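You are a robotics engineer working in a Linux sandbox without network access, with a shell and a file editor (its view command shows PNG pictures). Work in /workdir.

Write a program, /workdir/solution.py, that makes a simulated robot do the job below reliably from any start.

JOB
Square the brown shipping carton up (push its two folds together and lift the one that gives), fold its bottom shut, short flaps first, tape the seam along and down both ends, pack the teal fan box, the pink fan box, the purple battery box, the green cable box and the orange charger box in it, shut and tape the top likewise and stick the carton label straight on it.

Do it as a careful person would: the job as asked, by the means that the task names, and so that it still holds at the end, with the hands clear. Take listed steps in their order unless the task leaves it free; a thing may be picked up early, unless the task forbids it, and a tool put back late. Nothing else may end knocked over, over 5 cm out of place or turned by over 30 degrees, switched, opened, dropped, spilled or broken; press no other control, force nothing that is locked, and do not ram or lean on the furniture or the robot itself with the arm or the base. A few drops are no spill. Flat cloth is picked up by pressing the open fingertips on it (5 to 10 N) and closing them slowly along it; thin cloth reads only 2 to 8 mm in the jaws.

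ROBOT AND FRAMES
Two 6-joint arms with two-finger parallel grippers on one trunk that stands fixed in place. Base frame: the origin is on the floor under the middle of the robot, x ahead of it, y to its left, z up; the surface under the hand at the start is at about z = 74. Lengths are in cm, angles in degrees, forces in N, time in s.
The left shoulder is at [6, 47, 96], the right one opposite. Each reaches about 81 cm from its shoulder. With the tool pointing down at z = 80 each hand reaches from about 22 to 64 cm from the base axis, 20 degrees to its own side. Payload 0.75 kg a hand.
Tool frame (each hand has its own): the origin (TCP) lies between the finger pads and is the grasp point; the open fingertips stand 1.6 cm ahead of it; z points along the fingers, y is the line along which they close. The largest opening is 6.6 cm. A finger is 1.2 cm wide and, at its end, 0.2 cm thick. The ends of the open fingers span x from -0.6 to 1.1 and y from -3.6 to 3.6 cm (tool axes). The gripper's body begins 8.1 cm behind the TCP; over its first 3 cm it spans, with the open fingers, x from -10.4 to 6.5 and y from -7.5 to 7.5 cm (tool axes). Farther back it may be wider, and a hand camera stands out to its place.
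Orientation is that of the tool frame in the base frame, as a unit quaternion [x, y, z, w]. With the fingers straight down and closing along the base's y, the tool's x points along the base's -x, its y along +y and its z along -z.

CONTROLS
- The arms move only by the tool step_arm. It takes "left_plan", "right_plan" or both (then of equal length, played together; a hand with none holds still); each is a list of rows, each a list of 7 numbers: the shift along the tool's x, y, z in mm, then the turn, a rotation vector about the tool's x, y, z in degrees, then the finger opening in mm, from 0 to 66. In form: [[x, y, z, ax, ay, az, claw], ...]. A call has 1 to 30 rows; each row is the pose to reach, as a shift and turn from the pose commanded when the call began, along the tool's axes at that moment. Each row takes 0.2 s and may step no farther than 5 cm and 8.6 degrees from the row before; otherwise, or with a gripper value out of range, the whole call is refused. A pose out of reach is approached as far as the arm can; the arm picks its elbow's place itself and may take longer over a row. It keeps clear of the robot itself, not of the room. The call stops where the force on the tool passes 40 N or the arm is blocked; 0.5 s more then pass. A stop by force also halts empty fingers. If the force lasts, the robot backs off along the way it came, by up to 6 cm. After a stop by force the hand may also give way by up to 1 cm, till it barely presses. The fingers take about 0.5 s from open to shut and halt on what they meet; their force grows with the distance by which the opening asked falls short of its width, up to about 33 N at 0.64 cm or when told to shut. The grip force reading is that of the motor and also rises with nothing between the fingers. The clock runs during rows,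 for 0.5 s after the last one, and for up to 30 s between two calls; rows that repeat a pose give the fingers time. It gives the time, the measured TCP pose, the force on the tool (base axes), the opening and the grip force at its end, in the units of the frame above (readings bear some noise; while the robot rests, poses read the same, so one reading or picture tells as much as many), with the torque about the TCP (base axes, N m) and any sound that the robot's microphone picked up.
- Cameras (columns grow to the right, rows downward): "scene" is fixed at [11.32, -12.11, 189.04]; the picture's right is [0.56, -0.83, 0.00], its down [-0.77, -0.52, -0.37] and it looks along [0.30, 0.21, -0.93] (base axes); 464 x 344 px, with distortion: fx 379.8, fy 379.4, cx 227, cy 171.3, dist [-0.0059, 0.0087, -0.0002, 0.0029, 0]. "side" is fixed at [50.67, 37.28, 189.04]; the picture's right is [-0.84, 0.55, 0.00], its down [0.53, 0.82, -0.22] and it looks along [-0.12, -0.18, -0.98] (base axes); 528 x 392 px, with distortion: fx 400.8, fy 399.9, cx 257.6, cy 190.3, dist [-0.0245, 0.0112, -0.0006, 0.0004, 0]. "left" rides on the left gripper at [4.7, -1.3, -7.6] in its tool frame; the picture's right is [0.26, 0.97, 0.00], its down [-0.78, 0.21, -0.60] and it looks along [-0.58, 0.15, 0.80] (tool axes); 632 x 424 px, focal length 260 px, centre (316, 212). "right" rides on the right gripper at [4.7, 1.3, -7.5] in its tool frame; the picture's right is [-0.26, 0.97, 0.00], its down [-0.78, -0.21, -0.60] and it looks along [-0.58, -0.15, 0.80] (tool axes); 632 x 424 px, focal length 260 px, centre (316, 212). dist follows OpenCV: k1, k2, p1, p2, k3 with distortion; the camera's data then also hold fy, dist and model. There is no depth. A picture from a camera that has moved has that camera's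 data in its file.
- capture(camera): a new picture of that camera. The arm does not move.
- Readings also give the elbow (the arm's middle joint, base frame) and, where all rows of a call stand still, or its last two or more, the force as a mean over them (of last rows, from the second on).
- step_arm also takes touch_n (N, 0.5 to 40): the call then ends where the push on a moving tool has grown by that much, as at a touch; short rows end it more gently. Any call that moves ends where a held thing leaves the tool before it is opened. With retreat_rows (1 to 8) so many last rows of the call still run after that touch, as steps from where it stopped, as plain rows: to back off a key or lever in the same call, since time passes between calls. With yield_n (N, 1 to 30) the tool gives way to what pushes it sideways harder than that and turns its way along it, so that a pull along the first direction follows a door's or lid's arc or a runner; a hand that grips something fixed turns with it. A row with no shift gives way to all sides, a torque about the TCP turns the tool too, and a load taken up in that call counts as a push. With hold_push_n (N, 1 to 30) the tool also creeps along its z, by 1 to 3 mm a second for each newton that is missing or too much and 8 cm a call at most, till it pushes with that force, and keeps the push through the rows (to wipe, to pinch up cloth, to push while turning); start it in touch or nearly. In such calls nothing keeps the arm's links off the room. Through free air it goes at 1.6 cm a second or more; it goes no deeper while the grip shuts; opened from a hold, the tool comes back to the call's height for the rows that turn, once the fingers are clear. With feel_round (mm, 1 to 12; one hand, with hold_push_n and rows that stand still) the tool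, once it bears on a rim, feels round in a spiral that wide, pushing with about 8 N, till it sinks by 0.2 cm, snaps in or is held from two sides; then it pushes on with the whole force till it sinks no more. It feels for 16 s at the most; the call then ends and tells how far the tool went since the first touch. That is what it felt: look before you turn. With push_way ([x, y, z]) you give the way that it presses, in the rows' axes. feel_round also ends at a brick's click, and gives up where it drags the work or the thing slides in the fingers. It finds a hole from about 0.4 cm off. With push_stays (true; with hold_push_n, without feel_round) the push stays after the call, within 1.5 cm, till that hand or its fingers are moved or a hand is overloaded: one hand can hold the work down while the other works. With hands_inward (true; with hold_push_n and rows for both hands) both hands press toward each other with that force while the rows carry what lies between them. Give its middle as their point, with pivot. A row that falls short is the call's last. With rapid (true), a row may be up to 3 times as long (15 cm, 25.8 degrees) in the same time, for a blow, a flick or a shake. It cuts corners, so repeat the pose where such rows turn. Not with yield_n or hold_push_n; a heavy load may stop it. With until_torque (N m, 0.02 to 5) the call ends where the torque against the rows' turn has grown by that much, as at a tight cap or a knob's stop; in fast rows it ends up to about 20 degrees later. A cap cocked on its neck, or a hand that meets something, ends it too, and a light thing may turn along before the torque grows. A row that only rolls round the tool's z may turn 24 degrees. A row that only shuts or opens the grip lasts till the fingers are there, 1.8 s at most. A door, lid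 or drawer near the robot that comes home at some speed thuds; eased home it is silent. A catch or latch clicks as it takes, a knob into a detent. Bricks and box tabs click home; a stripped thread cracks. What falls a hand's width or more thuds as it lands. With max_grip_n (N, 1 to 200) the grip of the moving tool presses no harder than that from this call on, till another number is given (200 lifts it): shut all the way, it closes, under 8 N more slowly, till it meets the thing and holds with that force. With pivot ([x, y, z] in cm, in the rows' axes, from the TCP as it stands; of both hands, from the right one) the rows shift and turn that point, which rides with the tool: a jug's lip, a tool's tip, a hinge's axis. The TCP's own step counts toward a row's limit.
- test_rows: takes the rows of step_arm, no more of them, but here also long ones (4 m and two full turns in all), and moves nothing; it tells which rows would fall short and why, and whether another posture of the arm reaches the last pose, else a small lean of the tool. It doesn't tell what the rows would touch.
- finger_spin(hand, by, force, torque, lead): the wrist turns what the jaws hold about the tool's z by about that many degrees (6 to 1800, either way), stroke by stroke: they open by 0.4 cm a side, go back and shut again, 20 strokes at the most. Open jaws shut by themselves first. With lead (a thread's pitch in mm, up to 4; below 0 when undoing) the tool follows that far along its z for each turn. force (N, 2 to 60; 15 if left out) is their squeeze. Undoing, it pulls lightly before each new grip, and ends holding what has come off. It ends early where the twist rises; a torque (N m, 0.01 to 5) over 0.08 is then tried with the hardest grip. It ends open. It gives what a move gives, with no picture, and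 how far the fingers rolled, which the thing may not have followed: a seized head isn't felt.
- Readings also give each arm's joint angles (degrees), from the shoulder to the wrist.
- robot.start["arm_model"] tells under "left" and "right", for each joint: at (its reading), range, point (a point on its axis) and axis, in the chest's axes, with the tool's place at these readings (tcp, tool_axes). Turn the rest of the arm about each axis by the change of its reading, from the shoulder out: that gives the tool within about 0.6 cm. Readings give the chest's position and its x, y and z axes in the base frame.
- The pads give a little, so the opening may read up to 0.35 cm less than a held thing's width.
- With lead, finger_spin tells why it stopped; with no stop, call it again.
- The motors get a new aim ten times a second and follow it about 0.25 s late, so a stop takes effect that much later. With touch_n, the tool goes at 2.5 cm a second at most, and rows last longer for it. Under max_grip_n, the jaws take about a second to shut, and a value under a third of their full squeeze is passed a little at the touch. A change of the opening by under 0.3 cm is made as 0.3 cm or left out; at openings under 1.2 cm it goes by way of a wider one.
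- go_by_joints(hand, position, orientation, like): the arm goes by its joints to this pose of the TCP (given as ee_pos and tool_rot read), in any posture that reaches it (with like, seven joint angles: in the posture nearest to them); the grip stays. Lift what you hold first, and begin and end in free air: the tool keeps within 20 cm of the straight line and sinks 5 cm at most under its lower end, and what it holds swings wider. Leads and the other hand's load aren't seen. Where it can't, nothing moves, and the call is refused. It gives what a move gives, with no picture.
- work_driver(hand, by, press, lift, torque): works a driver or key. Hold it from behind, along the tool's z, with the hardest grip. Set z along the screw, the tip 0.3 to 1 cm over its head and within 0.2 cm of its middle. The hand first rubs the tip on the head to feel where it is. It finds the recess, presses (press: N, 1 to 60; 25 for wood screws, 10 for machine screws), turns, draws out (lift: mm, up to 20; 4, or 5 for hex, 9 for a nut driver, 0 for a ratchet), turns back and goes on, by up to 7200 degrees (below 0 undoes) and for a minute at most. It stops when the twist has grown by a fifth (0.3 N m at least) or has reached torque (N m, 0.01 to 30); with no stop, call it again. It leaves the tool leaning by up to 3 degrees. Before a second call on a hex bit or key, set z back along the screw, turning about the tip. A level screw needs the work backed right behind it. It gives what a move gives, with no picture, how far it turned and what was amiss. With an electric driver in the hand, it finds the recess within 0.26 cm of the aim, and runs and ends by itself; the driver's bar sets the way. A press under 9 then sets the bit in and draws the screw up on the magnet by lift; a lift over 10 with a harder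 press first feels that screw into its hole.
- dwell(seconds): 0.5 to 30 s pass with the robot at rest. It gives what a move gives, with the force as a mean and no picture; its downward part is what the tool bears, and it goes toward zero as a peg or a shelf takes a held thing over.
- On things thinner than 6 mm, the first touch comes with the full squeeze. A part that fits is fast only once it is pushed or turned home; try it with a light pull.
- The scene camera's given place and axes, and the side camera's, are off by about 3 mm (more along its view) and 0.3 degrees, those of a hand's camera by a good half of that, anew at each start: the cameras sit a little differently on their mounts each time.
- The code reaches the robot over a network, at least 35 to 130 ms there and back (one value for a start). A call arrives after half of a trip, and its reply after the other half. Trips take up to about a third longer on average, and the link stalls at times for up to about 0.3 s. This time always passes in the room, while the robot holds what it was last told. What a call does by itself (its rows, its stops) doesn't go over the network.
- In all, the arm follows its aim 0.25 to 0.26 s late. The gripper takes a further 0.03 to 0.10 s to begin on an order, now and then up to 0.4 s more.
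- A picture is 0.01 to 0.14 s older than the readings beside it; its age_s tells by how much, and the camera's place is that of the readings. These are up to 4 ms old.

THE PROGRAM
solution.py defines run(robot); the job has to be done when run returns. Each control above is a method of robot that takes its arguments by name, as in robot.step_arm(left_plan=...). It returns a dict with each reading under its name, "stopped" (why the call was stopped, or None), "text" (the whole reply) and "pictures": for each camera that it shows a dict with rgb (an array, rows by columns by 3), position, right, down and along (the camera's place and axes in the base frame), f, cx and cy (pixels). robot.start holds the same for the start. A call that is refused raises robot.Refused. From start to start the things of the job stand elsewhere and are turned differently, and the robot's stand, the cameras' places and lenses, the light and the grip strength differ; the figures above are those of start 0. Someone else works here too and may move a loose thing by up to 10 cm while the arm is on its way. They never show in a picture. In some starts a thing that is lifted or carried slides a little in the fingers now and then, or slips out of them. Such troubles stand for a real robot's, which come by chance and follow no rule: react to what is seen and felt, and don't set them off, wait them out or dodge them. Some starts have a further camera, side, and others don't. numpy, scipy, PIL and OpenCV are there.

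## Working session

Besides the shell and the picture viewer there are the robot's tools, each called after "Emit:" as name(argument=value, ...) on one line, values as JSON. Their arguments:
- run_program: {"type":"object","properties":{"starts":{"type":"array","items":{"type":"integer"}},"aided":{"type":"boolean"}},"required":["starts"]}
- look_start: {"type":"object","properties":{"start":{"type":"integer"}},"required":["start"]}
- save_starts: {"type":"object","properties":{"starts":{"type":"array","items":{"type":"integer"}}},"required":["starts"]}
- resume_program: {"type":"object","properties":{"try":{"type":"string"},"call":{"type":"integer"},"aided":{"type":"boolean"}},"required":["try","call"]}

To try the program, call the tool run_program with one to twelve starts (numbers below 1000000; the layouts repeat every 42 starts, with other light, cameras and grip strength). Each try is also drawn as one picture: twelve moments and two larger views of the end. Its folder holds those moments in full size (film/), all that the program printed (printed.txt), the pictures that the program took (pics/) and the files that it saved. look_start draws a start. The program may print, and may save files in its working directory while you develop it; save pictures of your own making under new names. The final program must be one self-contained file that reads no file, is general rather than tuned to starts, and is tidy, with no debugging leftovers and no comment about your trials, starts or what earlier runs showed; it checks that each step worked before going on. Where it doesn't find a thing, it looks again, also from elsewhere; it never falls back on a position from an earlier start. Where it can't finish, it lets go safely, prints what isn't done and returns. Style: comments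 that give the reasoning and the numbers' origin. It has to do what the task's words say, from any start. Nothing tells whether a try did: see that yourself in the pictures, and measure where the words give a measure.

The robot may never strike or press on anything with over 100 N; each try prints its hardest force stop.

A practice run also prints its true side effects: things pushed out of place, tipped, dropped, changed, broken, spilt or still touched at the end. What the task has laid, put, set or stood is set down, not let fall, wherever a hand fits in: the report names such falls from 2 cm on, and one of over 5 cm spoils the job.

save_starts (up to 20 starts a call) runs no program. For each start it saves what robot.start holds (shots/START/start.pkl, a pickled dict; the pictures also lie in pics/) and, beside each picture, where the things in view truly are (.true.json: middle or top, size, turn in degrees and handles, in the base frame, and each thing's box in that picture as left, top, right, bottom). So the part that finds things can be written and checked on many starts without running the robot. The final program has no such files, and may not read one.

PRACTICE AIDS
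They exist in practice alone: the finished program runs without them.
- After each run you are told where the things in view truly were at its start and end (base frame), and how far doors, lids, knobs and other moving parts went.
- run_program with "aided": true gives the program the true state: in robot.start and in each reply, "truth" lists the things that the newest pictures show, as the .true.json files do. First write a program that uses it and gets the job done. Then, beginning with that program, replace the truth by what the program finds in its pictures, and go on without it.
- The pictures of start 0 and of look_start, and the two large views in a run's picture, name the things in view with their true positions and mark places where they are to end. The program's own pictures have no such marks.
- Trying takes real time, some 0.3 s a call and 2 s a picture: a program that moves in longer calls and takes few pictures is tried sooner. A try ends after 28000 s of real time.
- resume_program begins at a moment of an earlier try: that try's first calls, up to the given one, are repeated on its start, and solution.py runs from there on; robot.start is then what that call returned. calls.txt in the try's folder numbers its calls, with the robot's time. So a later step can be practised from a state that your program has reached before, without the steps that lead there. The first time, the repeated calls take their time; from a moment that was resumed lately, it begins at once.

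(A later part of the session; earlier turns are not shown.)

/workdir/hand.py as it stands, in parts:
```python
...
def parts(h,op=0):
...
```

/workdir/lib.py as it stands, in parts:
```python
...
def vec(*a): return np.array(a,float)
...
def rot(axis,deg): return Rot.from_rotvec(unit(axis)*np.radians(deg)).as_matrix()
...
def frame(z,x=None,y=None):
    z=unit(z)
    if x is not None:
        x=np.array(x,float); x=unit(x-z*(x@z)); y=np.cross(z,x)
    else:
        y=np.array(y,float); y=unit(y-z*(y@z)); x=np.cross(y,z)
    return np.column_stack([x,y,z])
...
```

```bash
cd /workdir; ls; cat lib.py
```

```text
__pycache__
dry.py
exp.py
hand.py
last.sh
lib.py
lib0.py
pics
runs
shots
solution.py
start0
tmp
import numpy as np, time, json, pickle
from scipy.spatial.transform import Rotation as Rot
from PIL import Image
np.set_printoptions(precision=2,suppress=True,linewidth=200)
X,Y,Z=np.eye(3)
def vec(*a): return np.array(a,float)
def unit(v):
    v=np.array(v,float); return v/np.linalg.norm(v)
def rot(axis,deg): return Rot.from_rotvec(unit(axis)*np.radians(deg)).as_matrix()
def rotvec(R): return np.degrees(Rot.from_matrix(R).as_rotvec())
def frame(z,x=None,y=None):
    z=unit(z)
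    if x is not None:
        x=np.array(x,float); x=unit(x-z*(x@z)); y=np.cross(z,x)
    else:
        y=np.array(y,float); y=unit(y-z*(y@z)); x=np.cross(y,z)
    return np.column_stack([x,y,z])
DOWN=frame(-Z,y=Y)
SIDE={'left':-1,'right':1}
LIM=np.array([[-175,175],[-104,70],[2,178],[-175,175],[-105,126],[-175,175]],float)
RC=np.column_stack([-Z,Y,X])
UP,UPOFF,FORE,HAND=30.594,11.31,30.0,20.0
def shoulder(h): return vec(6,-47*SIDE[h],96)
def fk(h,q,all=False):
    s=SIDE[h]
    R=rot(Z,s*q[0]); e=shoulder(h)+R@rot(Y,q[1]+UPOFF)@Z*UP
    R=R@rot(Y,q[1]+q[2]-90); w=e+R@X*FORE
    R=R@rot(X,s*q[3])@rot(Y,q[4])@rot(X,s*q[5])
    if all: return e,w,w+R@X*HAND,R@RC
    return w+R@X*HAND,R@RC
def ik(h,p,R):
    s=SIDE[h]; w=np.array(p)-R[:,2]*HAND-shoulder(h)
    r=np.hypot(w[0],w[1]); d=np.hypot(r,w[2])
    if d>=UP+FORE or d<5: return []
    psi=np.degrees(np.arctan2(w[1],w[0]))
    up=np.arctan2(w[2],r)+np.arccos((UP**2+d*d-FORE**2)/(2*UP*d))
    q1=90-np.degrees(up)-UPOFF
    fp=np.degrees(np.arctan2(w[2]-UP*np.sin(up),r-UP*np.cos(up)))
    q2=90-q1-fp
    M=(rot(Z,psi)@rot(Y,-fp)).T@R@RC.T
    b=np.degrees(np.arccos(np.clip(M[0,0],-1,1)))
    a=np.degrees(np.arctan2(M[1,0],-M[2,0])); c=np.degrees(np.arctan2(M[0,1],M[0,2]))
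    wrap=lambda x:(x+180)%360-180
    return [vec(s*psi,q1,q2,s*a,b,s*c),vec(s*psi,q1,q2,s*wrap(a+180),-b,s*wrap(c+180))]
def margin(q): return float(np.min(np.minimum(q-LIM[:,0],LIM[:,1]-q)))
def cam_axes(h):
    s=SIDE[h]
    C=np.column_stack([[-0.26*s,0.97,0],[-0.78,-0.21*s,-0.6],[-0.58,-0.15*s,0.8]])
    u,_,vt=np.linalg.svd(C); return u@vt, vec(4.7,1.3*s,-7.55)
def look_pose(h,cam,target,down=X,pix=(316,110)):
    C,o=cam_axes(h)
    ray=unit([pix[0]-316,pix[1]-212,260])
    R=frame(np.array(target,float)-cam,y=down)@frame(ray,y=Y).T@C.T
    return np.array(cam,float)-R@o,R
def interp(a,b,t):
    return a[0]+(b[0]-a[0])*t, a[1]@Rot.from_rotvec(Rot.from_matrix(a[1].T@b[1]).as_rotvec()*t).as_matrix()
def read_log(f):
    L=[]
    with open(f,'rb') as fh:
        try:
            while True: L.append(pickle.load(fh))
        except EOFError: pass
    return L
class Bot:
    def __init__(s,robot):
        s.r=robot; s.last=robot.start; s.cmd={}; s.claw={}; s.n=0; s.truth=robot.start.get('truth',[])
        if 'left_ee_pos' not in s.last: s.last=robot.dwell(seconds=0.5); s.n+=1
        for h in SIDE:
            s.cmd[h]=s.pose(h); s.claw[h]=s.last[h+'_opening']*10
            if s.last[h+'_grasp_force']>5 : s.claw[h]=0
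        if s.last['clock']>0.6: s.restore()
    def restore(s):
        import glob
        best=None
        for f in sorted(glob.glob('/workdir/runs/*/log.pkl'))[::-1][:40]:
            for l in read_log(f):
                d=sum(np.abs(np.subtract(l['last'][h+'_ee_pos'],s.last[h+'_ee_pos'])).sum() for h in SIDE)+abs(l['last']['clock']-s.last['clock'])*0.1
                if best is None or d<best[0]: best=(d,l)
            if best and best[0]<0.05: break
        if best and best[0]<0.8:
            l=best[1]; s.claw=dict(l.get('claw',s.claw))
            if not l['last']['stopped']: s.cmd=dict(l['cmd'])
        else: print('NOT RESTORED',best and best[0])
    def pose(s,h):
        return np.array(s.last[h+'_ee_pos'],float),Rot.from_quat(s.last[h+'_tool_rot']).as_matrix()
    def q(s,h): return np.delete(s.last[h+'_joint angles'],2)
    def force(s,h): return np.array(s.last[h+'_ft_force'])
    quiet=False
    def report(s,hands,tag=''):
        with open('log.pkl','ab') as fh: pickle.dump({'n':s.n,'tag':tag,'hands':list(hands),'cmd':dict(s.cmd),'claw':dict(s.claw),'last':{k:v for k,v in s.last.items() if k not in('pictures','truth','text')}},fh)
        if s.quiet and not s.last['stopped']: return
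        f=lambda v,n=1:' '.join(f'{x:.{n}f}' for x in v)
        out=f"#{s.n} {tag}"
        for h in hands:
            q,Q=s.pose(h); p,R=s.cmd[h]
            out+=f" {h[0].upper()} p[{f(q)}] e[{f(q-p)}] r[{f(rotvec(Q@R.T),0)}] F[{f(s.force(h),0)}] op {s.last[h+'_opening']:.1f}/{s.last[h+'_grasp_force']:.0f}"
        print(out+(' STOP' if s.last['stopped'] else ''))
    def play(s,paths,tag='',sync=False,**kw):
        """paths: hand -> list of (p,R,claw), one per row"""
        n=max(len(v) for v in paths.values())
        for k in range(0,n,30):
            plans={};ends={}
            for h,path in paths.items():
                path=(list(path)+[path[-1]]*n)[:n][k:k+30]
                p0,R0=s.cmd[h]
                plans[h+'_plan']=[[*map(float,R0.T@(p-p0)*10),*map(float,rotvec(R0.T@R)),float(c)] for p,R,c in path]
                ends[h]=path[-1]
            s.last=s.r.step_arm(**plans,**kw); s.n+=1
            s.truth=s.last.get('truth',s.truth)
            for h,(p,R,c) in ends.items(): s.cmd[h]=(np.array(p,float),R); s.claw[h]=c
            s.report(paths,tag)
            extra=[k for k in s.last if k not in KNOWN and k!='stops so far' and not k.endswith("tool's z of")]
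            if extra: print('   ',{k:str(s.last[k])[:90] for k in extra})
            for h in SIDE:
                if s.last['stopped'] or (sync and h in paths) or any(k.startswith(h+' hand out of reach') for k in s.last): s.cmd[h]=s.pose(h)
            if s.last['stopped']: break
        return s.last
    def move(s,step=3.0,turn=7.0,hold=0,tag='',left=None,right=None,**kw):
        """left/right: (p,R,claw) or a list of them (equal lengths), straight lines between"""
        goals={h:(g if isinstance(g,list) else [g]) for h,g in (('left',left),('right',right)) if g is not None}
        paths={h:[] for h in goals}; cur={h:(*s.cmd[h],s.claw[h]) for h in goals}
        for i in range(max(len(g) for g in goals.values())):
            nxt={}
            n=1
            for h,g in goals.items():
                w=g[min(i,len(g)-1)]; w=tuple(w)+(None,)*(3-len(w))
                nxt[h]=tuple(cur[h][j] if w[j] is None else (np.array(w[j],float) if j<2 else w[j]) for j in range(3))
                n=max(n,int(np.ceil(np.linalg.norm(nxt[h][0]-cur[h][0])/step-1e-6)),int(np.ceil(np.linalg.norm(rotvec(cur[h][1].T@nxt[h][1]))/turn-1e-6)))
            for h in goals:
                paths[h]+=[(*interp(cur[h],nxt[h],k/n),nxt[h][2]) for k in range(1,n+1)]
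            cur=nxt
        for h in paths: paths[h]+=[paths[h][-1]]*hold
        return s.play(paths,tag,**kw)
    def grip(s,h,c,**kw):
        return s.play({h:[(*s.cmd[h],c)]},'grip',**kw)
    def joints(s,h,p,R,like=None):
        kw={} if like is None else {'like':[float(v) for v in np.insert(like,2,0)]}
        s.last=s.r.go_by_joints(hand=h,position=[float(v) for v in p],orientation=[float(v) for v in Rot.from_matrix(R).as_quat()],**kw); s.n+=1
        s.cmd[h]=(np.array(p,float),R); s.report([h],'joints')
    def dwell(s,t):
        s.last=s.r.dwell(seconds=t); s.n+=1; s.truth=s.last.get('truth',s.truth); s.report(SIDE,'dwell')
    def shot(s,*cams,name=None):
        out={}
        for c in cams:
            r=s.r.capture(camera=c); s.n+=1; s.truth=r.get('truth',s.truth); out[c]=r['pictures'][c]
            if name:
                Image.fromarray(out[c]['rgb']).save(f'{name}_{c}.png')
                pickle.dump({'pic':out[c],'truth':s.truth,'last':{k:v for k,v in s.last.items() if k not in('pictures','truth')}},open(f'{name}_{c}.pkl','wb'))
        return out
    def thing(s,name):
        for t in s.truth:
            if t['name'].endswith(name): return t
    def show(s,*names):
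        for t in s.truth:
            if any(n in t['name'] for n in names):
                print('    T',t['name'].replace('brown shipping ',''),{k:v for k,v in t.items() if k not in('name','moves','shut_open','box','size')})
    def flaps(s):
        out=[]
        for t in s.truth:
            if 'now' in t:
                k=''.join(w[0] for w in t['name'].replace('brown shipping carton ','').split())
                if abs(t['now'])>0.05: out.append(k+f" {t['now']:.1f}")
            elif t['name']=='brown shipping carton': out.append(f"C {t['centre']} {t['yaw']:.0f}/{t['tilt']}")
        print('    T',' '.join(sorted(out)))
    def angle(s):
        for n in ('left wall','right wall','back wall'):
            w=s.thing(n)
            if w: return 180-w['now'] if n[0]=='b' else w['now']
KNOWN={'stopped','text','clock','chest position','chest axes','truth','pictures'}|{h+'_'+k for h in SIDE for k in('ee_pos','tool_rot','ft_force','moment','opening','grasp_force','joint angles','elbow','mean force')}
def project(pic,P):
    d=np.atleast_2d(P)-pic['position']
    z=d@pic['along']; x=d@pic['right']/z; y=d@pic['down']/z
    if 'dist' in pic:
        k1,k2,p1,p2,k3=pic['dist']; r=x*x+y*y; g=1+r*(k1+r*(k2+r*k3))
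        x,y=x*g+2*p1*x*y+p2*(r+2*x*x),y*g+p1*(r+2*y*y)+2*p2*x*y
    return np.column_stack([pic['f']*x+pic['cx'],pic.get('fy',pic['f'])*y+pic['cy']])
def ray(pic,u,v):
    x=(u-pic['cx'])/pic['f']; y=(v-pic['cy'])/pic.get('fy',pic['f'])
    return unit(x*np.array(pic['right'])+y*np.array(pic['down'])+np.array(pic['along']))
def on_plane(pic,u,v,z):
    d=ray(pic,u,v); return pic['position']+d*(z-pic['position'][2])/d[2]
def rectify(pic,o,a,b,na,nb,res):
    import cv2
    i,j=np.meshgrid(np.arange(na),np.arange(nb))
    P=o+i.reshape(-1,1)*res*a+j.reshape(-1,1)*res*b
    uv=project(pic,P).astype(np.float32).reshape(nb,na,2)
    return cv2.remap(pic['rgb'],uv[...,0],uv[...,1],cv2.INTER_CUBIC)
def jac(h,q):
    s=SIDE[h]; e,w,p,Rt=fk(h,q,True)
    R=rot(Z,s*q[0]); side=R@Y; Rf=R@rot(Y,q[1]+q[2]-90); Rw=Rf@rot(X,s*q[3])
    ax=[s*Z,side,side,s*(Rf@X),Rw@Y,s*Rt[:,2]]; pt=[shoulder(h),shoulder(h),e,w,w,w]
    return np.array([np.r_[np.cross(a,(p-o)/100),a] for a,o in zip(ax,pt)]).T
def servo(b,want,free=None,n=3,gain=0.9,push=None,**kw):
    """bring the measured pose to want (hand -> (p,R,claw)); free: hand -> axis left alone"""
    for k in range(n):
        g={}
        for h in want:
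            p,R=b.pose(h); pc,Rc=b.cmd[h]
            e=want[h][0]-p
            if free and h in free:
                for a in np.atleast_2d(free[h]): e=e-a*(e@a)
            if push and h in push: e=e+push[h]/gain
            g[h]=(pc+gain*e,Rot.from_rotvec(np.radians(gain*rotvec(want[h][1]@R.T))).as_matrix()@Rc,want[h][2] if len(want[h])>2 else None)
        b.move(**g,step=kw.pop('step',0.6) if 0 else kw.get('step',0.6),**{k:v for k,v in kw.items() if k!='step'})
        if b.last['stopped']: break

KP=vec(77,265,260,44,96,10)
def nearest_ik(h,p,R,like):
    c=ik(h,p,R)
    return min(c,key=lambda q:np.abs(q-like).sum()) if c else None
def loaded(h,p,R,F,like,at=None):
    """command that makes the tool stand at p,R while it pushes with F (base axes) at the point at"""
    q=nearest_ik(h,p,R,like)
    M=np.zeros(3) if at is None else np.cross((at-p)/100,F)
    return fk(h,q+np.degrees(jac(h,q).T@np.r_[F,M]/KP))
def rows_ok(a,b,step,turn):
    return np.linalg.norm(a[0]-b[0])<=step and np.linalg.norm(rotvec(a[1].T@b[1]))<=turn
def swing(b,step=4.0,turn=8.0,tag='swing',hold=0,**goals):
    """joint-space move; goals: hand -> (q,claw) or list of them"""
    goals={h:(g if isinstance(g,list) else [g]) for h,g in goals.items()}
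    cur={h:nearest_ik(h,*b.cmd[h],b.q(h)) for h in goals}
    cur={h:(b.q(h) if q is None else q) for h,q in cur.items()}
    paths={h:[] for h in goals}
    for i in range(max(map(len,goals.values()))):
        nxt={h:g[min(i,len(g)-1)] for h,g in goals.items()}
        n=1
        while True:
            seg={h:[fk(h,cur[h]+(nxt[h][0]-cur[h])*k/n) for k in range(n+1)] for h in goals}
            if all(rows_ok(s[k],s[k+1],step,turn) for s in seg.values() for k in range(n)) and all(np.abs(nxt[h][0]-cur[h]).max()/n<=14 for h in goals): break
            n+=1
        for h in goals: paths[h]+=[(*w,nxt[h][1]) for w in seg[h][1:]]; cur[h]=nxt[h][0]
    for h in paths: paths[h]+=[paths[h][-1]]*hold
    return b.play(paths,tag)
```

```bash
cd /workdir; cat exp.py; cat hand.py; cat solution.py; cat dry.py; cat last.sh
```

```text
from lib import *
def gun_pose(roller,phi,head=90,ug=-8.5):
    """tool pose for the in-line gun: roller centre, handle elevation phi, nose heading head"""
    f=rot(Z,head)@X; c,s=np.cos(np.radians(phi)),np.sin(np.radians(phi))
    u=f*c-Z*s; v=f*s+Z*c
    return np.array(roller,float)-(14.1-ug)*u+3.2*v, frame(u,y=v)
def take_gun(b):
    b.move(right=([32,-22,92],DOWN,66))
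    b.shot('side'); g=b.thing('gun'); G=rot(Z,g['yaw']); c=np.array(g['centre']); c[2]=0
    R=G@DOWN
    p=c+G@vec(-8.5,-1.8,76.9)
    b.move(right=(p+vec(0,0,8),R,56))
    b.move(right=(p,R,56),step=1.2)
    b.grip('right',0)
    L=23.5
    def arc(a): return p+G@vec(L-L*np.cos(np.radians(a)),0,L*np.sin(np.radians(a)))
    b.play({'right':[(arc(a),R,0) for a in np.linspace(0,50,11)[1:]]+[(arc(50),G@rot(Y,-t)@DOWN,0) for t in np.linspace(0,40,9)[1:]]})
    b.shot('side','right',name='inline'); b.show('gun')
    b.move(right=(arc(50)+vec(0,0,10),R),turn=5)
    b.shot('side','right',name='up'); b.show('gun')
def clamp_pose(h,mid,yaw,phi,half,beta=40):
    """open fingertips on an end wall, half cm from the point mid"""
    s=SIDE[h]; C=rot(Z,yaw)
    R=C@rot(Y,phi)@frame([0,s*np.cos(np.radians(beta)),-np.sin(np.radians(beta))],x=vec(0,s,1))
    return mid-C@Y*s*half-1.6*R[:,2]-0.8*R[:,0],R
def tumble(b,centre,yaw,grip,to,yaw2,rise,phi0=-40,name='tu'):
    """quarter turn, near side up. grip: clamp point relative to the centre (carton axes)"""
    C=rot(Z,yaw); mid=centre+C@grip
    up={h:clamp_pose(h,mid+vec(0,0,8),yaw,phi0,18) for h in SIDE}
    swing(b,**{h:(ik(h,*up[h])[0],66) for h in SIDE})
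    b.move(**{h:(*clamp_pose(h,mid,yaw,phi0,16),66) for h in SIDE},step=2)
    b.move(**{h:(*clamp_pose(h,mid,yaw,phi0,12.9),66) for h in SIDE},step=0.8)
    def at(c,yw,a,f=7,half=12.8):
        m=c+rot(Z,yw)@rot(Y,a)@grip
        return {h:(*loaded(h,*clamp_pose(h,m,yw,phi0+a,half),rot(Z,yw)@Y*SIDE[h]*f,ik(h,*clamp_pose(h,m,yw,phi0+a,half))[0]),66) for h in SIDE}
    b.move(**at(centre,yaw,0,10,11.8),step=0.5,hold=1)
    tip={h:b.pose(h)[0]+b.pose(h)[1]@vec(0.8,0,1.6) for h in SIDE}
    half=(tip['left']-tip['right'])@C@Y/2; centre=centre+C@Y*(((tip['left']+tip['right'])/2-mid)@C@Y); print('half',half,centre)
    at0=at; at=lambda c,yw,a,f=10,d=0: at0(c,yw,a,f,half+d)
    b.shot('scene','side',name=name+'0'); b.flaps()
    b.move(**at(centre+vec(0,0,3),yaw,0),step=0.7); b.shot('scene','side',name=name+'1'); b.flaps()
    b.move(**at(vec(to[0],to[1],centre[2]+3),yaw2,0),step=1); b.shot('scene'); b.flaps()
    for a0 in (0,30,60):
        way=[at(vec(to[0],to[1],74+rise(a)+2),yaw2,a) for a in np.linspace(a0,a0+30,7)[1:]]
        b.move(**{h:[w[h] for w in way] for h in SIDE},step=1.5,turn=5)
        b.shot('scene','side',name=name+f'_{a0}'); b.flaps()
    b.move(**at(to-vec(0,0,0.2),yaw2,90),step=0.5,hold=1)
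    b.move(**at(to,yaw2,90,0,0.7),step=0.5)
    b.move(**at(to,yaw2,90,0,5),step=1.5)
    b.shot('scene','side',name=name+'3'); b.flaps()

def flap_pose(h,centre,yaw,pitch,skew=0,back=0,tilt=25,up=4.5,deep=2.5):
    """tool pinching the end flap that faces the robot while the tube lies (pitch 0); pitch 90: it stands"""
    s=-SIDE[h]; C=rot(Z,yaw)@rot(Y,pitch); S=rot(X,skew)
    p=centre+C@(vec(-14+deep,s*12.3,0)+S@vec(0,0,up))
    R=C@S@frame(rot(Y,tilt)@X,y=Y)
    return p-back*R[:,2],R
def low(pitch):
    a=np.radians(pitch); return 14.05*np.sin(a)+9.1*np.cos(a)

TIP=1.8
def on_flap(hinge,n,th,r,gap=0.45):
    a=np.radians(th); return hinge+r*(np.sin(a)*n+np.cos(a)*Z)+gap*(-np.cos(a)*n+np.sin(a)*Z)
def tip_pose(tip,R): return tip-TIP*R[:,2],R
def lean(toward,deg,R=DOWN):
    """tool down, its fingers leaning by deg toward the horizontal direction"""
    return rot(np.cross(-Z,toward),deg)@R
def straddle(h,c,yaw,roll,deep=4.5,up=0.0,d=0.0,el=45,side=1):
    """fingers round the side edge of a long flap (side 1: far, -1: near); c: middle of the rim; the tips stand deep cm inside the end wall"""
    s=SIDE[h]; C=rot(Z,yaw); S=rot(Y,-side*roll)
    R=C@S@lean(Y*s,90-el,rot(Z,90*s)@DOWN)
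    tip=c+C@(X*side*9.1+S@vec(-side*d,-s*(12.5-deep),up))
    return tip-1.7*R[:,2],R
def stand(b,centre,yaw,sk,to):
    P=lambda c,yw,pit,**k:{h:flap_pose(h,c,yw,pit,**k) for h in SIDE}
    pre=P(centre+vec(0,0,6),yaw,0,skew=sk,back=9)
    swing(b,**{h:(nearest_ik(h,*pre[h],b.q(h)),55) for h in SIDE})
    b.move(**P(centre,yaw,0,skew=sk,back=7),step=2)
    b.move(**P(centre,yaw,0,skew=sk),step=1)
    b.move(**{h:(None,None,0) for h in SIDE},hold=3)
    b.move(**P(centre+Z*2,yaw,0),step=0.6,turn=3)
    way=[P(vec(np.interp(a,[0,25,90],[36.5,36.5,to[0]]),to[1],74+low(a)+1.5),0,a) for a in np.linspace(0,90,19)]
    b.move(**{h:[w[h] for w in way] for h in SIDE},step=2,turn=5)
    b.move(**P(vec(*to,88),0,90),step=0.5,hold=1)
    b.move(**{h:(None,None,40) for h in SIDE},hold=2)
    b.move(**{h:(b.cmd[h][0]+vec(-1,0,5),lean(-X,10)) for h in SIDE},step=1.5)
def rim(b):
    b.shot('side'); t=b.thing('shipping carton'); yaw=t['yaw']+90
    return vec(*t['centre'][:2],93.1)+rot(Z,yaw)@X*9.15+rot(Z,yaw)@Y*0.3,yaw
def jaw_on(h,c,yaw,side,outer,roll,claw=66,deep=4.5,el=45):
    """open hand whose outer fingertip stands at outer=(inward, up) from the long flap's hinge"""
    s=SIDE[h]; C=rot(Z,yaw); S=rot(Y,-side*roll)
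    R=C@S@lean(Y*s,90-el,rot(Z,90*s)@DOWN)
    tip=c+C@(vec(side*(8.8-outer[0]),-s*(12.15-deep),outer[1])+S@vec(-side*claw/20,0,0))
    return tip-1.7*R[:,2],R,claw
def prefold(b,c,yaw,to=115):
    C=rot(Z,yaw); n={h:C@Y*SIDE[h] for h in SIDE}; H={h:c-n[h]*12.15-Z*0.4 for h in SIDE}
    R=lambda h,a:lean(n[h],40-max(0,a-70)*0.6,C@rot(Z,90*SIDE[h])@DOWN)
    b.move(**{h:(*tip_pose(H[h]-n[h]*3+Z*13,R(h,0)),0) for h in SIDE})
    b.move(**{h:[tip_pose(H[h]-n[h]*3+Z*7,R(h,0))]+[tip_pose(on_flap(H[h],n[h],a,6.5),R(h,a)) for a in np.linspace(0,to,12)] for h in SIDE},step=1.5)
    b.move(**{h:tip_pose(H[h]+n[h]*4+Z*8,R(h,0)) for h in SIDE})
def is_dry(b): return 'Dry' in str(type(b.r))
def shut_long(b,c,yaw,peek=lambda n:None):
    C=rot(Z,yaw); near=c-C@X*9.0; far=c+C@X*9.0
    S=lambda roll,claw,**k:(*straddle('right',c,yaw,roll,side=-1,el=45,**{'deep':5.0,**k}),claw)
    RL=lean(-C@Y,45,C@rot(Z,-90)@DOWN)
    L=lambda up:(*tip_pose(c+C@vec(2,12.5-5,up),RL),0)
    b.move(left=[L(8),L(5)],right=[S(0,0,deep=-3,up=9,d=6),S(0,60,deep=-3,up=7),S(0,60,up=4)])
    want={'left':L(-1.3),'right':S(0,60,up=-1.2)}
    b.move(left=L(-3),right=S(0,60,up=-2.6),step=1.2); peek('a')
    b.move(right=(None,None,0),hold=3); peek('b')
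    b.move(right=[S(r,0,up=-2.6+r/25,d=r/55*0.5) for r in range(5,56,5)]); peek('c')
    N=lambda a:tip_pose(on_flap(near+C@Y*5,C@X,a,6),RL)
    b.move(left=[L(8),N(30),N(55)]); peek('d')
    b.move(right=S(55,60,up=0,d=-2.8),step=0.8,hold=1); peek('d')
    p,R=b.cmd['right']; b.move(right=(p-R[:,2]*13,R),step=1.5); peek('e')
    b.move(left=[N(a) for a in (65,80,95)]+[(N(90)[0]-Z*3,RL)],step=1); peek('f')
    RF=lean(C@Y,45,C@rot(Z,90)@DOWN)
    F=lambda a:(*tip_pose(on_flap(far-C@Y*6,-C@X,a,7),RF),0)
    b.move(right=[(F(-20)[0]+vec(-4,-10,8),RF,0),(F(-20)[0]+vec(0,-10,2),RF),F(-20)])
    b.move(right=[F(a) for a in range(-10,111,10)],step=1.2); peek('g')
    b.move(left=[N(a) for a in (70,40,10)],right=[F(a) for a in (70,40,10)]); peek('h')
def fork(h,c,yaw,side,d,up,psi,claw=66,deep=4.0,el=45):
    """open hand, inner fingertip d inside the long flap's hinge line and up above the rim; psi lifts the outer finger"""
    s=SIDE[h]; C=rot(Z,yaw)
    R=C@lean(Y*s,90-el,rot(Z,90*s)@DOWN)
    out=C@X*side; k=np.sign(R[:,1]@out)
    for sg in (1,-1):
        Q=R@rot(Z,sg*psi)
        if k*Q[2,1]>=-1e-9: break
    tip=c+C@vec(side*(9.0-d),-s*(12.5-deep),up)
    return tip+k*Q[:,1]*claw/20-1.7*Q[:,2],Q,claw
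from lib import *
def box(x,y,z,n=4): return np.array([[a,b,c] for a in np.linspace(*x,n) for b in np.linspace(*y,n) for c in np.linspace(*z,n)])
def parts(h,op=0):
    f=[]
    for s in (1,-1):
        for z,x0,x1,t in ((1.8,-0.5,0.9,0.2),(0,-0.9,1.3,0.8),(-2,-1.5,1.8,1.6),(-4,-2.1,2.3,2.4),(-6,-2.5,2.9,2.5),(-8,-1.8,1.8,2.5)):
            f+=[[x,s*(op/2+y),z] for x in (x0,x1) for y in (0,t)]
    cy=1.3*SIDE[h]
    return {'finger':np.array(f),'rail':box((-1.8,1.8),(-7.5,7.5),(-10.6,-8.1),6),'cam':box((4.2,6.5),(cy-1,cy+1),(-9.6,-7.4)),
      'big':box((-10.4,-5.5),(-2.6,2.6),(-13.5,-9.5)),'motor':box((-2.3,2.3),(-2.5,2.5),(-20,-10.6))}
import sys
sys.path.insert(0,'/workdir')
from exp import *
def run(robot):
    b=Bot(robot); b.quiet=True
    c,yaw=rim(b) if not is_dry(b) else (vec(32,0,93.1),0); b.flaps()
    peek=lambda n:(b.shot('side',name=n),b.flaps())
    C=rot(Z,yaw); n={h:C@Y*SIDE[h] for h in SIDE}; H={h:c-n[h]*12.5-Z*0.4 for h in SIDE}
    P=lambda h,up:tip_pose(H[h]+n[h]*5+Z*up,lean(n[h],25,C@rot(Z,90*SIDE[h])@DOWN))
    b.move(**{h:P(h,-4) for h in SIDE}); peek('a')
    for k in range(5): b.move(right=[P('right',4),P('right',-4)],hold=2)
    b.dwell(20); peek('b')
    b.move(**{h:P(h,5) for h in SIDE}); peek('c')
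    b.move(left=(b.cmd['left'][0]+vec(0,10,8),None))
    R=C@DOWN; b.quiet=False
    G=lambda d,up,claw:(H['right']+n['right']*d+Z*(up+1.7)-C@X*1.5,R,claw)
    b.move(right=[G(2.2,14,66),G(2.2,4,66)])
    b.move(right=G(2.2,-6,66),step=1); peek('d')
    b.move(right=[G(2.2-k*0.5,-6.5,66-k*13) for k in range(1,6)],hold=3); peek('e')
    b.move(right=[G(2.2,-6,66),G(2.2,4,66)],step=0.8); peek('f')
"""kinematic dry run: python dry.py RUN [entry]  - follows the rows perfectly, tells what is out of reach"""
import sys,pickle,runpy,io,contextlib,os,glob
from lib import *
class Dry:
    class Refused(Exception): pass
    def __init__(s,last,truth=()):
        s.st=dict(last); s.st['truth']=list(truth); s.start=s.st; s.n=0; s.t=0
        s.P={h:(np.array(last[h+'_ee_pos']),Rot.from_quat(last[h+'_tool_rot']).as_matrix()) for h in SIDE}
        s.q={h:np.delete(last[h+'_joint angles'],2) for h in SIDE}
    def out(s):
        d={k:v for k,v in s.st.items() if k in KNOWN}; d['stopped']=None
        for h in SIDE:
            d[h+'_ee_pos']=list(s.P[h][0]); d[h+'_tool_rot']=list(Rot.from_matrix(s.P[h][1]).as_quat()); d[h+'_joint angles']=list(np.insert(s.q[h],2,0)); d[h+'_ft_force']=[0,0,0]
        s.n+=1; return d
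    def step_arm(s,**k):
        for h in SIDE:
            if h+'_plan' not in k: continue
            p0,R0=s.P[h]; bad=[]; prev=(p0,R0)
            for i,r in enumerate(k[h+'_plan']):
                P=(p0+R0@np.array(r[:3])/10,R0@Rot.from_rotvec(np.radians(r[3:6])).as_matrix())
                if not rows_ok(prev,P,5,8.6): bad.append(f'{i}:step')
                prev=P; q=nearest_ik(h,*P,s.q[h])
                if q is None: bad.append(f'{i}:reach')
                else:
                    if margin(q)<1: bad.append(f'{i}:lim{q.round()}')
                    elif np.abs(q-s.q[h]).max()>30: bad.append(f'{i}:jump{q.round()}')
                    s.q[h]=q
                s.P[h]=P
            if bad: print('call',s.n+1,h,bad[:2],len(bad),s.P[h][0],file=sys.stderr)
        s.t+=0.5+0.2*len(k.get('left_plan',k.get('right_plan')))
        return s.out()
    def dwell(s,seconds): return s.out()
    def capture(s,camera):
        s.n+=1; return {'pictures':{camera:{'rgb':np.zeros((2,2,3),np.uint8)}},'truth':s.st['truth']}
if __name__=='__main__':
    d=glob.glob(f'runs/{sys.argv[1]}*')[0]; L=[]
    with open(d+'/log.pkl','rb') as f:
        try:
            while True: L.append(pickle.load(f))
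        except EOFError: pass
    last=L[-1]['last'] if len(sys.argv)<3 else [l for l in L if l['n']<=int(sys.argv[2])][-1]['last']
    truth=[]
    for f in sorted(glob.glob(d+'/*_*.pkl'),key=os.path.getmtime): truth=pickle.load(open(f,'rb'))['truth']+truth
    os.makedirs('tmp/dry',exist_ok=True); os.chdir('tmp/dry')
    r=Dry(last,truth)
    with contextlib.redirect_stdout(io.StringIO()): runpy.run_path('../../solution.py')['run'](r)
    print('dry ok',r.n,'calls',round(r.t),'s; last call of',d,open('../../'+d+'/calls.txt').read().split('\n')[-2])
#!/bin/bash
# usage: last.sh cols name1 name2 ...  -> prints log, makes tmp/m1.png
cd /workdir; d=${D:-$(ls -d runs/* | tail -1)}; echo $d
c=$1; shift
if [ -n "$c" ]; then python3 -c "
import sys; sys.path.insert(0,'tmp')
from mont import mont
mont([f'$d/{s}.png' for s in sys.argv[1:]],'tmp/m1.png',$c,scale=${S:-1})
" "$@"; fi
n=$(wc -l < $d/printed.txt)
cut -c1-${W:-220} $d/printed.txt | head -${N:-100}
```

View /workdir/start0/pics/000_scene.png

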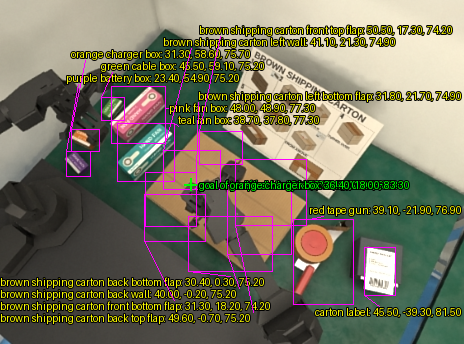

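View /workdir/start0/pics/000_side.png

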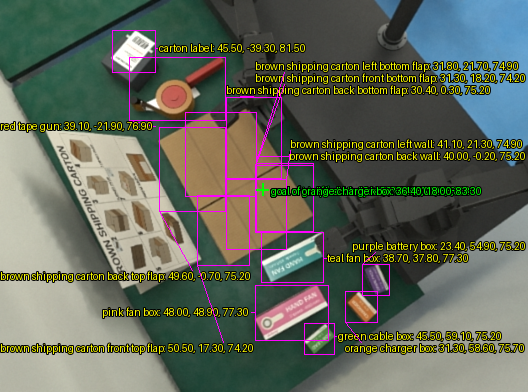

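```bash
cd /workdir; python3 -c "
import json,glob
d=json.load(open(glob.glob('shots/0/pics/*side*.true.json')[0]))
for t in d['things']: print(t)
"; ls tmp | head -80
```

```text
{'name': 'brown shipping carton', 'centre': [40.9, 17.8, 74.2], 'size': [25.0, 10.1, 0.4], 'yaw': -93.0, 'tilt': 0, 'foot_top_z': [74.0, 74.3]}
{'name': 'teal fan box', 'centre': [38.7, 37.8, 77.3], 'size': [18.4, 5.9, 6.6], 'yaw': -7.0, 'tilt': 0, 'foot_top_z': [74.0, 80.6], 'box': [261, 232, 323, 282]}
{'name': 'brown shipping carton inside', 'top': [36.4, 18.0, 83.3], 'size': [23.8, 16.8], 'yaw': -93.0}
{'name': 'pink fan box', 'centre': [48.0, 48.9, 77.3], 'size': [18.4, 5.9, 6.6], 'yaw': 175.0, 'tilt': 0, 'foot_top_z': [74.0, 80.6], 'box': [255, 285, 328, 340]}
{'name': 'purple battery box', 'centre': [23.4, 54.9, 75.2], 'size': [7.2, 4.0, 2.4], 'yaw': -101.0, 'tilt': 0, 'foot_top_z': [74.0, 76.4], 'box': [362, 264, 389, 295]}
{'name': 'green cable box', 'centre': [45.5, 59.1, 75.2], 'size': [7.2, 4.0, 2.4], 'yaw': 5.0, 'tilt': 0, 'foot_top_z': [74.0, 76.4], 'box': [304, 323, 334, 354]}
{'name': 'orange charger box', 'centre': [31.3, 58.6, 75.7], 'size': [7.0, 4.2, 3.4], 'yaw': -82.0, 'tilt': 0, 'foot_top_z': [74.0, 77.4], 'box': [345, 291, 377, 322]}
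{'name': 'carton label', 'centre': [45.5, -39.3, 81.5], 'size': [7.6, 11.4, 0.0], 'yaw': -68.0, 'tilt': 0, 'foot_top_z': [81.4, 81.6], 'box': [112, 30, 155, 72]}
{'name': 'brown shipping carton back bottom flap', 'centre': [30.4, 0.3, 75.2], 'handles': [[26.5, -3.6, 75.2]], 'moves': 'turns', 'axis': [-0.05, -1.0, 0.0], 'pivot': [34.9, 0.0, 75.2], 'now': 0.0, 'shut_open': [90.0, 0.0], 'box': [226, 97, 281, 178]}
{'name': 'brown shipping carton back wall', 'centre': [40.0, -0.2, 75.2], 'moves': 'turns', 'axis': [-1.0, 0.05, 0.0], 'pivot': [39.4, -12.7, 75.0], 'now': 178.0, 'shut_open': [90.0, 0.0], 'box': [185, 112, 256, 196]}
{'name': 'brown shipping carton front bottom flap', 'centre': [31.3, 18.2, 74.2], 'handles': [[27.7, 22.5, 74.2]], 'moves': 'turns', 'axis': [0.05, 1.0, 0.0], 'pivot': [35.8, 18.0, 74.2], 'now': 0.0, 'shut_open': [90.0, 0.0], 'box': [256, 163, 313, 231]}
{'name': 'brown shipping carton left bottom flap', 'centre': [31.8, 21.7, 74.9], 'handles': [[28.0, 19.0, 75.0]], 'moves': 'turns', 'axis': [-0.05, -1.0, 0.03], 'pivot': [36.4, 21.5, 74.9], 'now': 0.0, 'shut_open': [90.0, 0.0], 'box': [255, 165, 313, 232]}
{'name': 'brown shipping carton back top flap', 'centre': [49.6, -0.7, 75.2], 'handles': [[53.4, -0.9, 75.2]], 'moves': 'turns', 'axis': [0.05, 1.0, 0.0], 'pivot': [45.1, -0.5, 75.2], 'now': 0.0, 'shut_open': [90.0, 0.0], 'box': [159, 127, 225, 211]}
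{'name': 'brown shipping carton left wall', 'centre': [41.1, 21.3, 74.9], 'moves': 'turns', 'axis': [-1.0, 0.05, 0.0], 'pivot': [40.6, 12.3, 75.0], 'now': 2.0, 'shut_open': [90.0, 0.0], 'box': [226, 179, 286, 249]}
{'name': 'brown shipping carton front top flap', 'centre': [50.5, 17.3, 74.2], 'handles': [[54.2, 17.1, 74.2]], 'moves': 'turns', 'axis': [-0.05, -1.0, 0.0], 'pivot': [46.0, 17.5, 74.2], 'now': 0.0, 'shut_open': [90.0, 0.0], 'box': [197, 195, 249, 265]}
{'name': 'red tape gun', 'centre': [39.1, -21.9, 76.9], 'size': [30.7, 12.5, 5.8], 'yaw': 2.0, 'tilt': 0, 'foot_top_z': [74.0, 79.8], 'handles': [[29.8, -24.0, 76.9]], 'box': [129, 57, 225, 120]}
dry
m1.png
m2.png
mont.py
rg.py
scene.png
side.png
stiff.py
stiff2.py
summ.py
t1.py
```

```bash
cd /workdir; cat > tmp/rp.py <<'E'
import sys; sys.path.insert(0,'/workdir')
from exp import *
from hand import parts
# carton frame: origin rim centre (long-flap hinge level); left hand from +y end
h='left'
res=[]
for op in (0,3,6.6):
  P=parts(h,op)
  for el in range(10,60,3):
    for az in (-20,-10,0,10,20):
      for roll in range(-180,180,10):
        z=rot(Z,az)@vec(0,-np.cos(np.radians(el)),-np.sin(np.radians(el)))
        R=frame(z,y=Z)@rot(Z,roll)
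        W={k:v@R.T for k,v in P.items()}
        f=W['finger']; tip=f[np.argmin(f[:,2]+0.15*f[:,1])]
        best=None
        for xt in np.arange(-7,7.1,1):
          for yt in (-5,-6,-7):
            d=vec(xt,yt,-1.2)-tip
            A={k:v+d for k,v in W.items()}; al=np.vstack(list(A.values()))
            m=(al[:,1]>5)&(al[:,1]<11)&(np.abs(al[:,0])<8)
            if not m.any(): continue
            s=al[m]; ang=np.degrees(np.arctan2(-s[:,2]-0.2,12.15-s[:,1])); k=np.argmax(ang)
            if not 3<ang[k]<13: continue
            if al[:,2].min()<-2.6: continue
            if (al[(al[:,1]>11),2]<0.5).any(): continue
            ins=al[np.abs(al[:,1])<13]
            for side in (1,-1):
              u=9.0-side*ins[:,0]; r=np.hypot(u,ins[:,2]); a=np.degrees(np.arctan2(u,ins[:,2]))
              free=a[r<9.8].min() if (r<9.8).any() else 90
              u=9.0+side*ins[:,0]; r=np.hypot(u,ins[:,2]); a=np.degrees(np.arctan2(u,ins[:,2]))
              other=a[r<9.3].min() if (r<9.3).any() else 90
              if other<5: continue
              sc=min(free,90)+0.1*min(other,30)
              if best is None or sc>best[0]: best=(sc,free,other,side,xt,yt,ang[k],s[k].round(1))
        if best: res.append((best[0],op,el,az,roll,best[1:]))
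res.sort(key=lambda r:-r[0])
for r in res[:25]: print(r[1:5],[np.round(v,1).tolist() for v in r[5]])
print(len(res))
E
time python3 tmp/rp.py
```

```text
(3, 28, -20, -60) [43.0, 6.8, -1, -3.0, -5, 4.5, [3.2, 5.3, -0.7]]
(6.6, 22, -10, -40) [39.8, 5.8, -1, 0.0, -5, 5.9, [-0.0, 5.7, -0.9]]
(3, 34, 20, 140) [33.6, 13.0, 1, 1.0, -6, 9.2, [3.0, 8.9, -0.7]]
(3, 34, -20, 40) [33.6, 13.0, -1, -1.0, -6, 9.2, [-3.0, 8.9, -0.7]]
(3, 22, -20, -60) [33.8, 5.3, -1, -3.0, -6, 6.0, [-3.7, 5.5, -0.9]]
(3, 22, 20, -120) [33.8, 5.3, 1, 3.0, -5, 7.1, [3.7, 6.5, -0.9]]
(3, 19, 20, -110) [33.3, 9.4, 1, 4.0, -6, 3.8, [5.3, 5.4, -0.7]]
(3, 28, -20, -40) [33.7, 5.3, -1, 0.0, -5, 7.9, [0.9, 6.5, -1.0]]
(6.6, 22, 10, -140) [33.5, 6.4, -1, 4.0, -5, 5.9, [4.0, 5.7, -0.9]]
(0, 34, 20, 150) [33.2, 7.6, 1, 1.0, -6, 9.2, [3.4, 9.0, -0.7]]
(6.6, 16, 20, -120) [32.4, 8.4, 1, 5.0, -5, 8.3, [4.3, 5.7, -1.1]]
(0, 22, 0, -110) [32.5, 5.1, 1, -1.0, -7, 12.3, [-3.4, 5.5, -1.7]]
(0, 31, -20, -70) [32.4, 5.0, -1, -2.0, -5, 11.5, [1.7, 5.3, -1.6]]
(6.6, 16, 20, -110) [31.3, 13.4, 1, 6.0, -5, 3.5, [5.8, 5.7, -0.6]]
(0, 22, 20, -110) [31.1, 13.3, 1, 3.0, -6, 3.7, [5.6, 6.0, -0.6]]
(3, 25, -20, -60) [31.5, 6.1, -1, -3.0, -5, 9.7, [3.2, 5.3, -1.4]]
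(6.6, 10, 10, 150) [31.5, 5.9, 1, -3.0, -5, 7.3, [3.9, 6.0, -1.0]]
(3, 22, 20, -110) [31.0, 9.7, 1, 4.0, -5, 8.0, [-3.8, 5.2, -1.2]]
(0, 28, 20, -120) [30.9, 8.2, 1, 2.0, -5, 3.0, [3.8, 7.2, -0.5]]
(0, 28, -20, -60) [30.9, 8.2, -1, -2.0, -6, 9.7, [3.1, 5.1, -1.4]]
(6.6, 19, 10, -110) [30.9, 6.6, 1, 4.0, -5, 10.5, [-3.4, 5.3, -1.5]]
(6.6, 16, 10, 140) [29.8, 15.4, 1, -3.0, -5, 11.7, [3.5, 6.2, -1.4]]
(6.6, 22, -20, -40) [29.9, 10.7, 1, -5.0, -5, 5.8, [-3.2, 5.6, -0.9]]
(6.6, 22, 20, -140) [29.9, 10.7, -1, 5.0, -5, 5.8, [3.2, 5.6, -0.9]]
(6.6, 19, 20, -120) [30.1, 8.9, 1, 5.0, -5, 3.6, [4.3, 5.7, -0.6]]
1480
real	0m14.212s
user	0m14.096s
sys	0m0.071s
```

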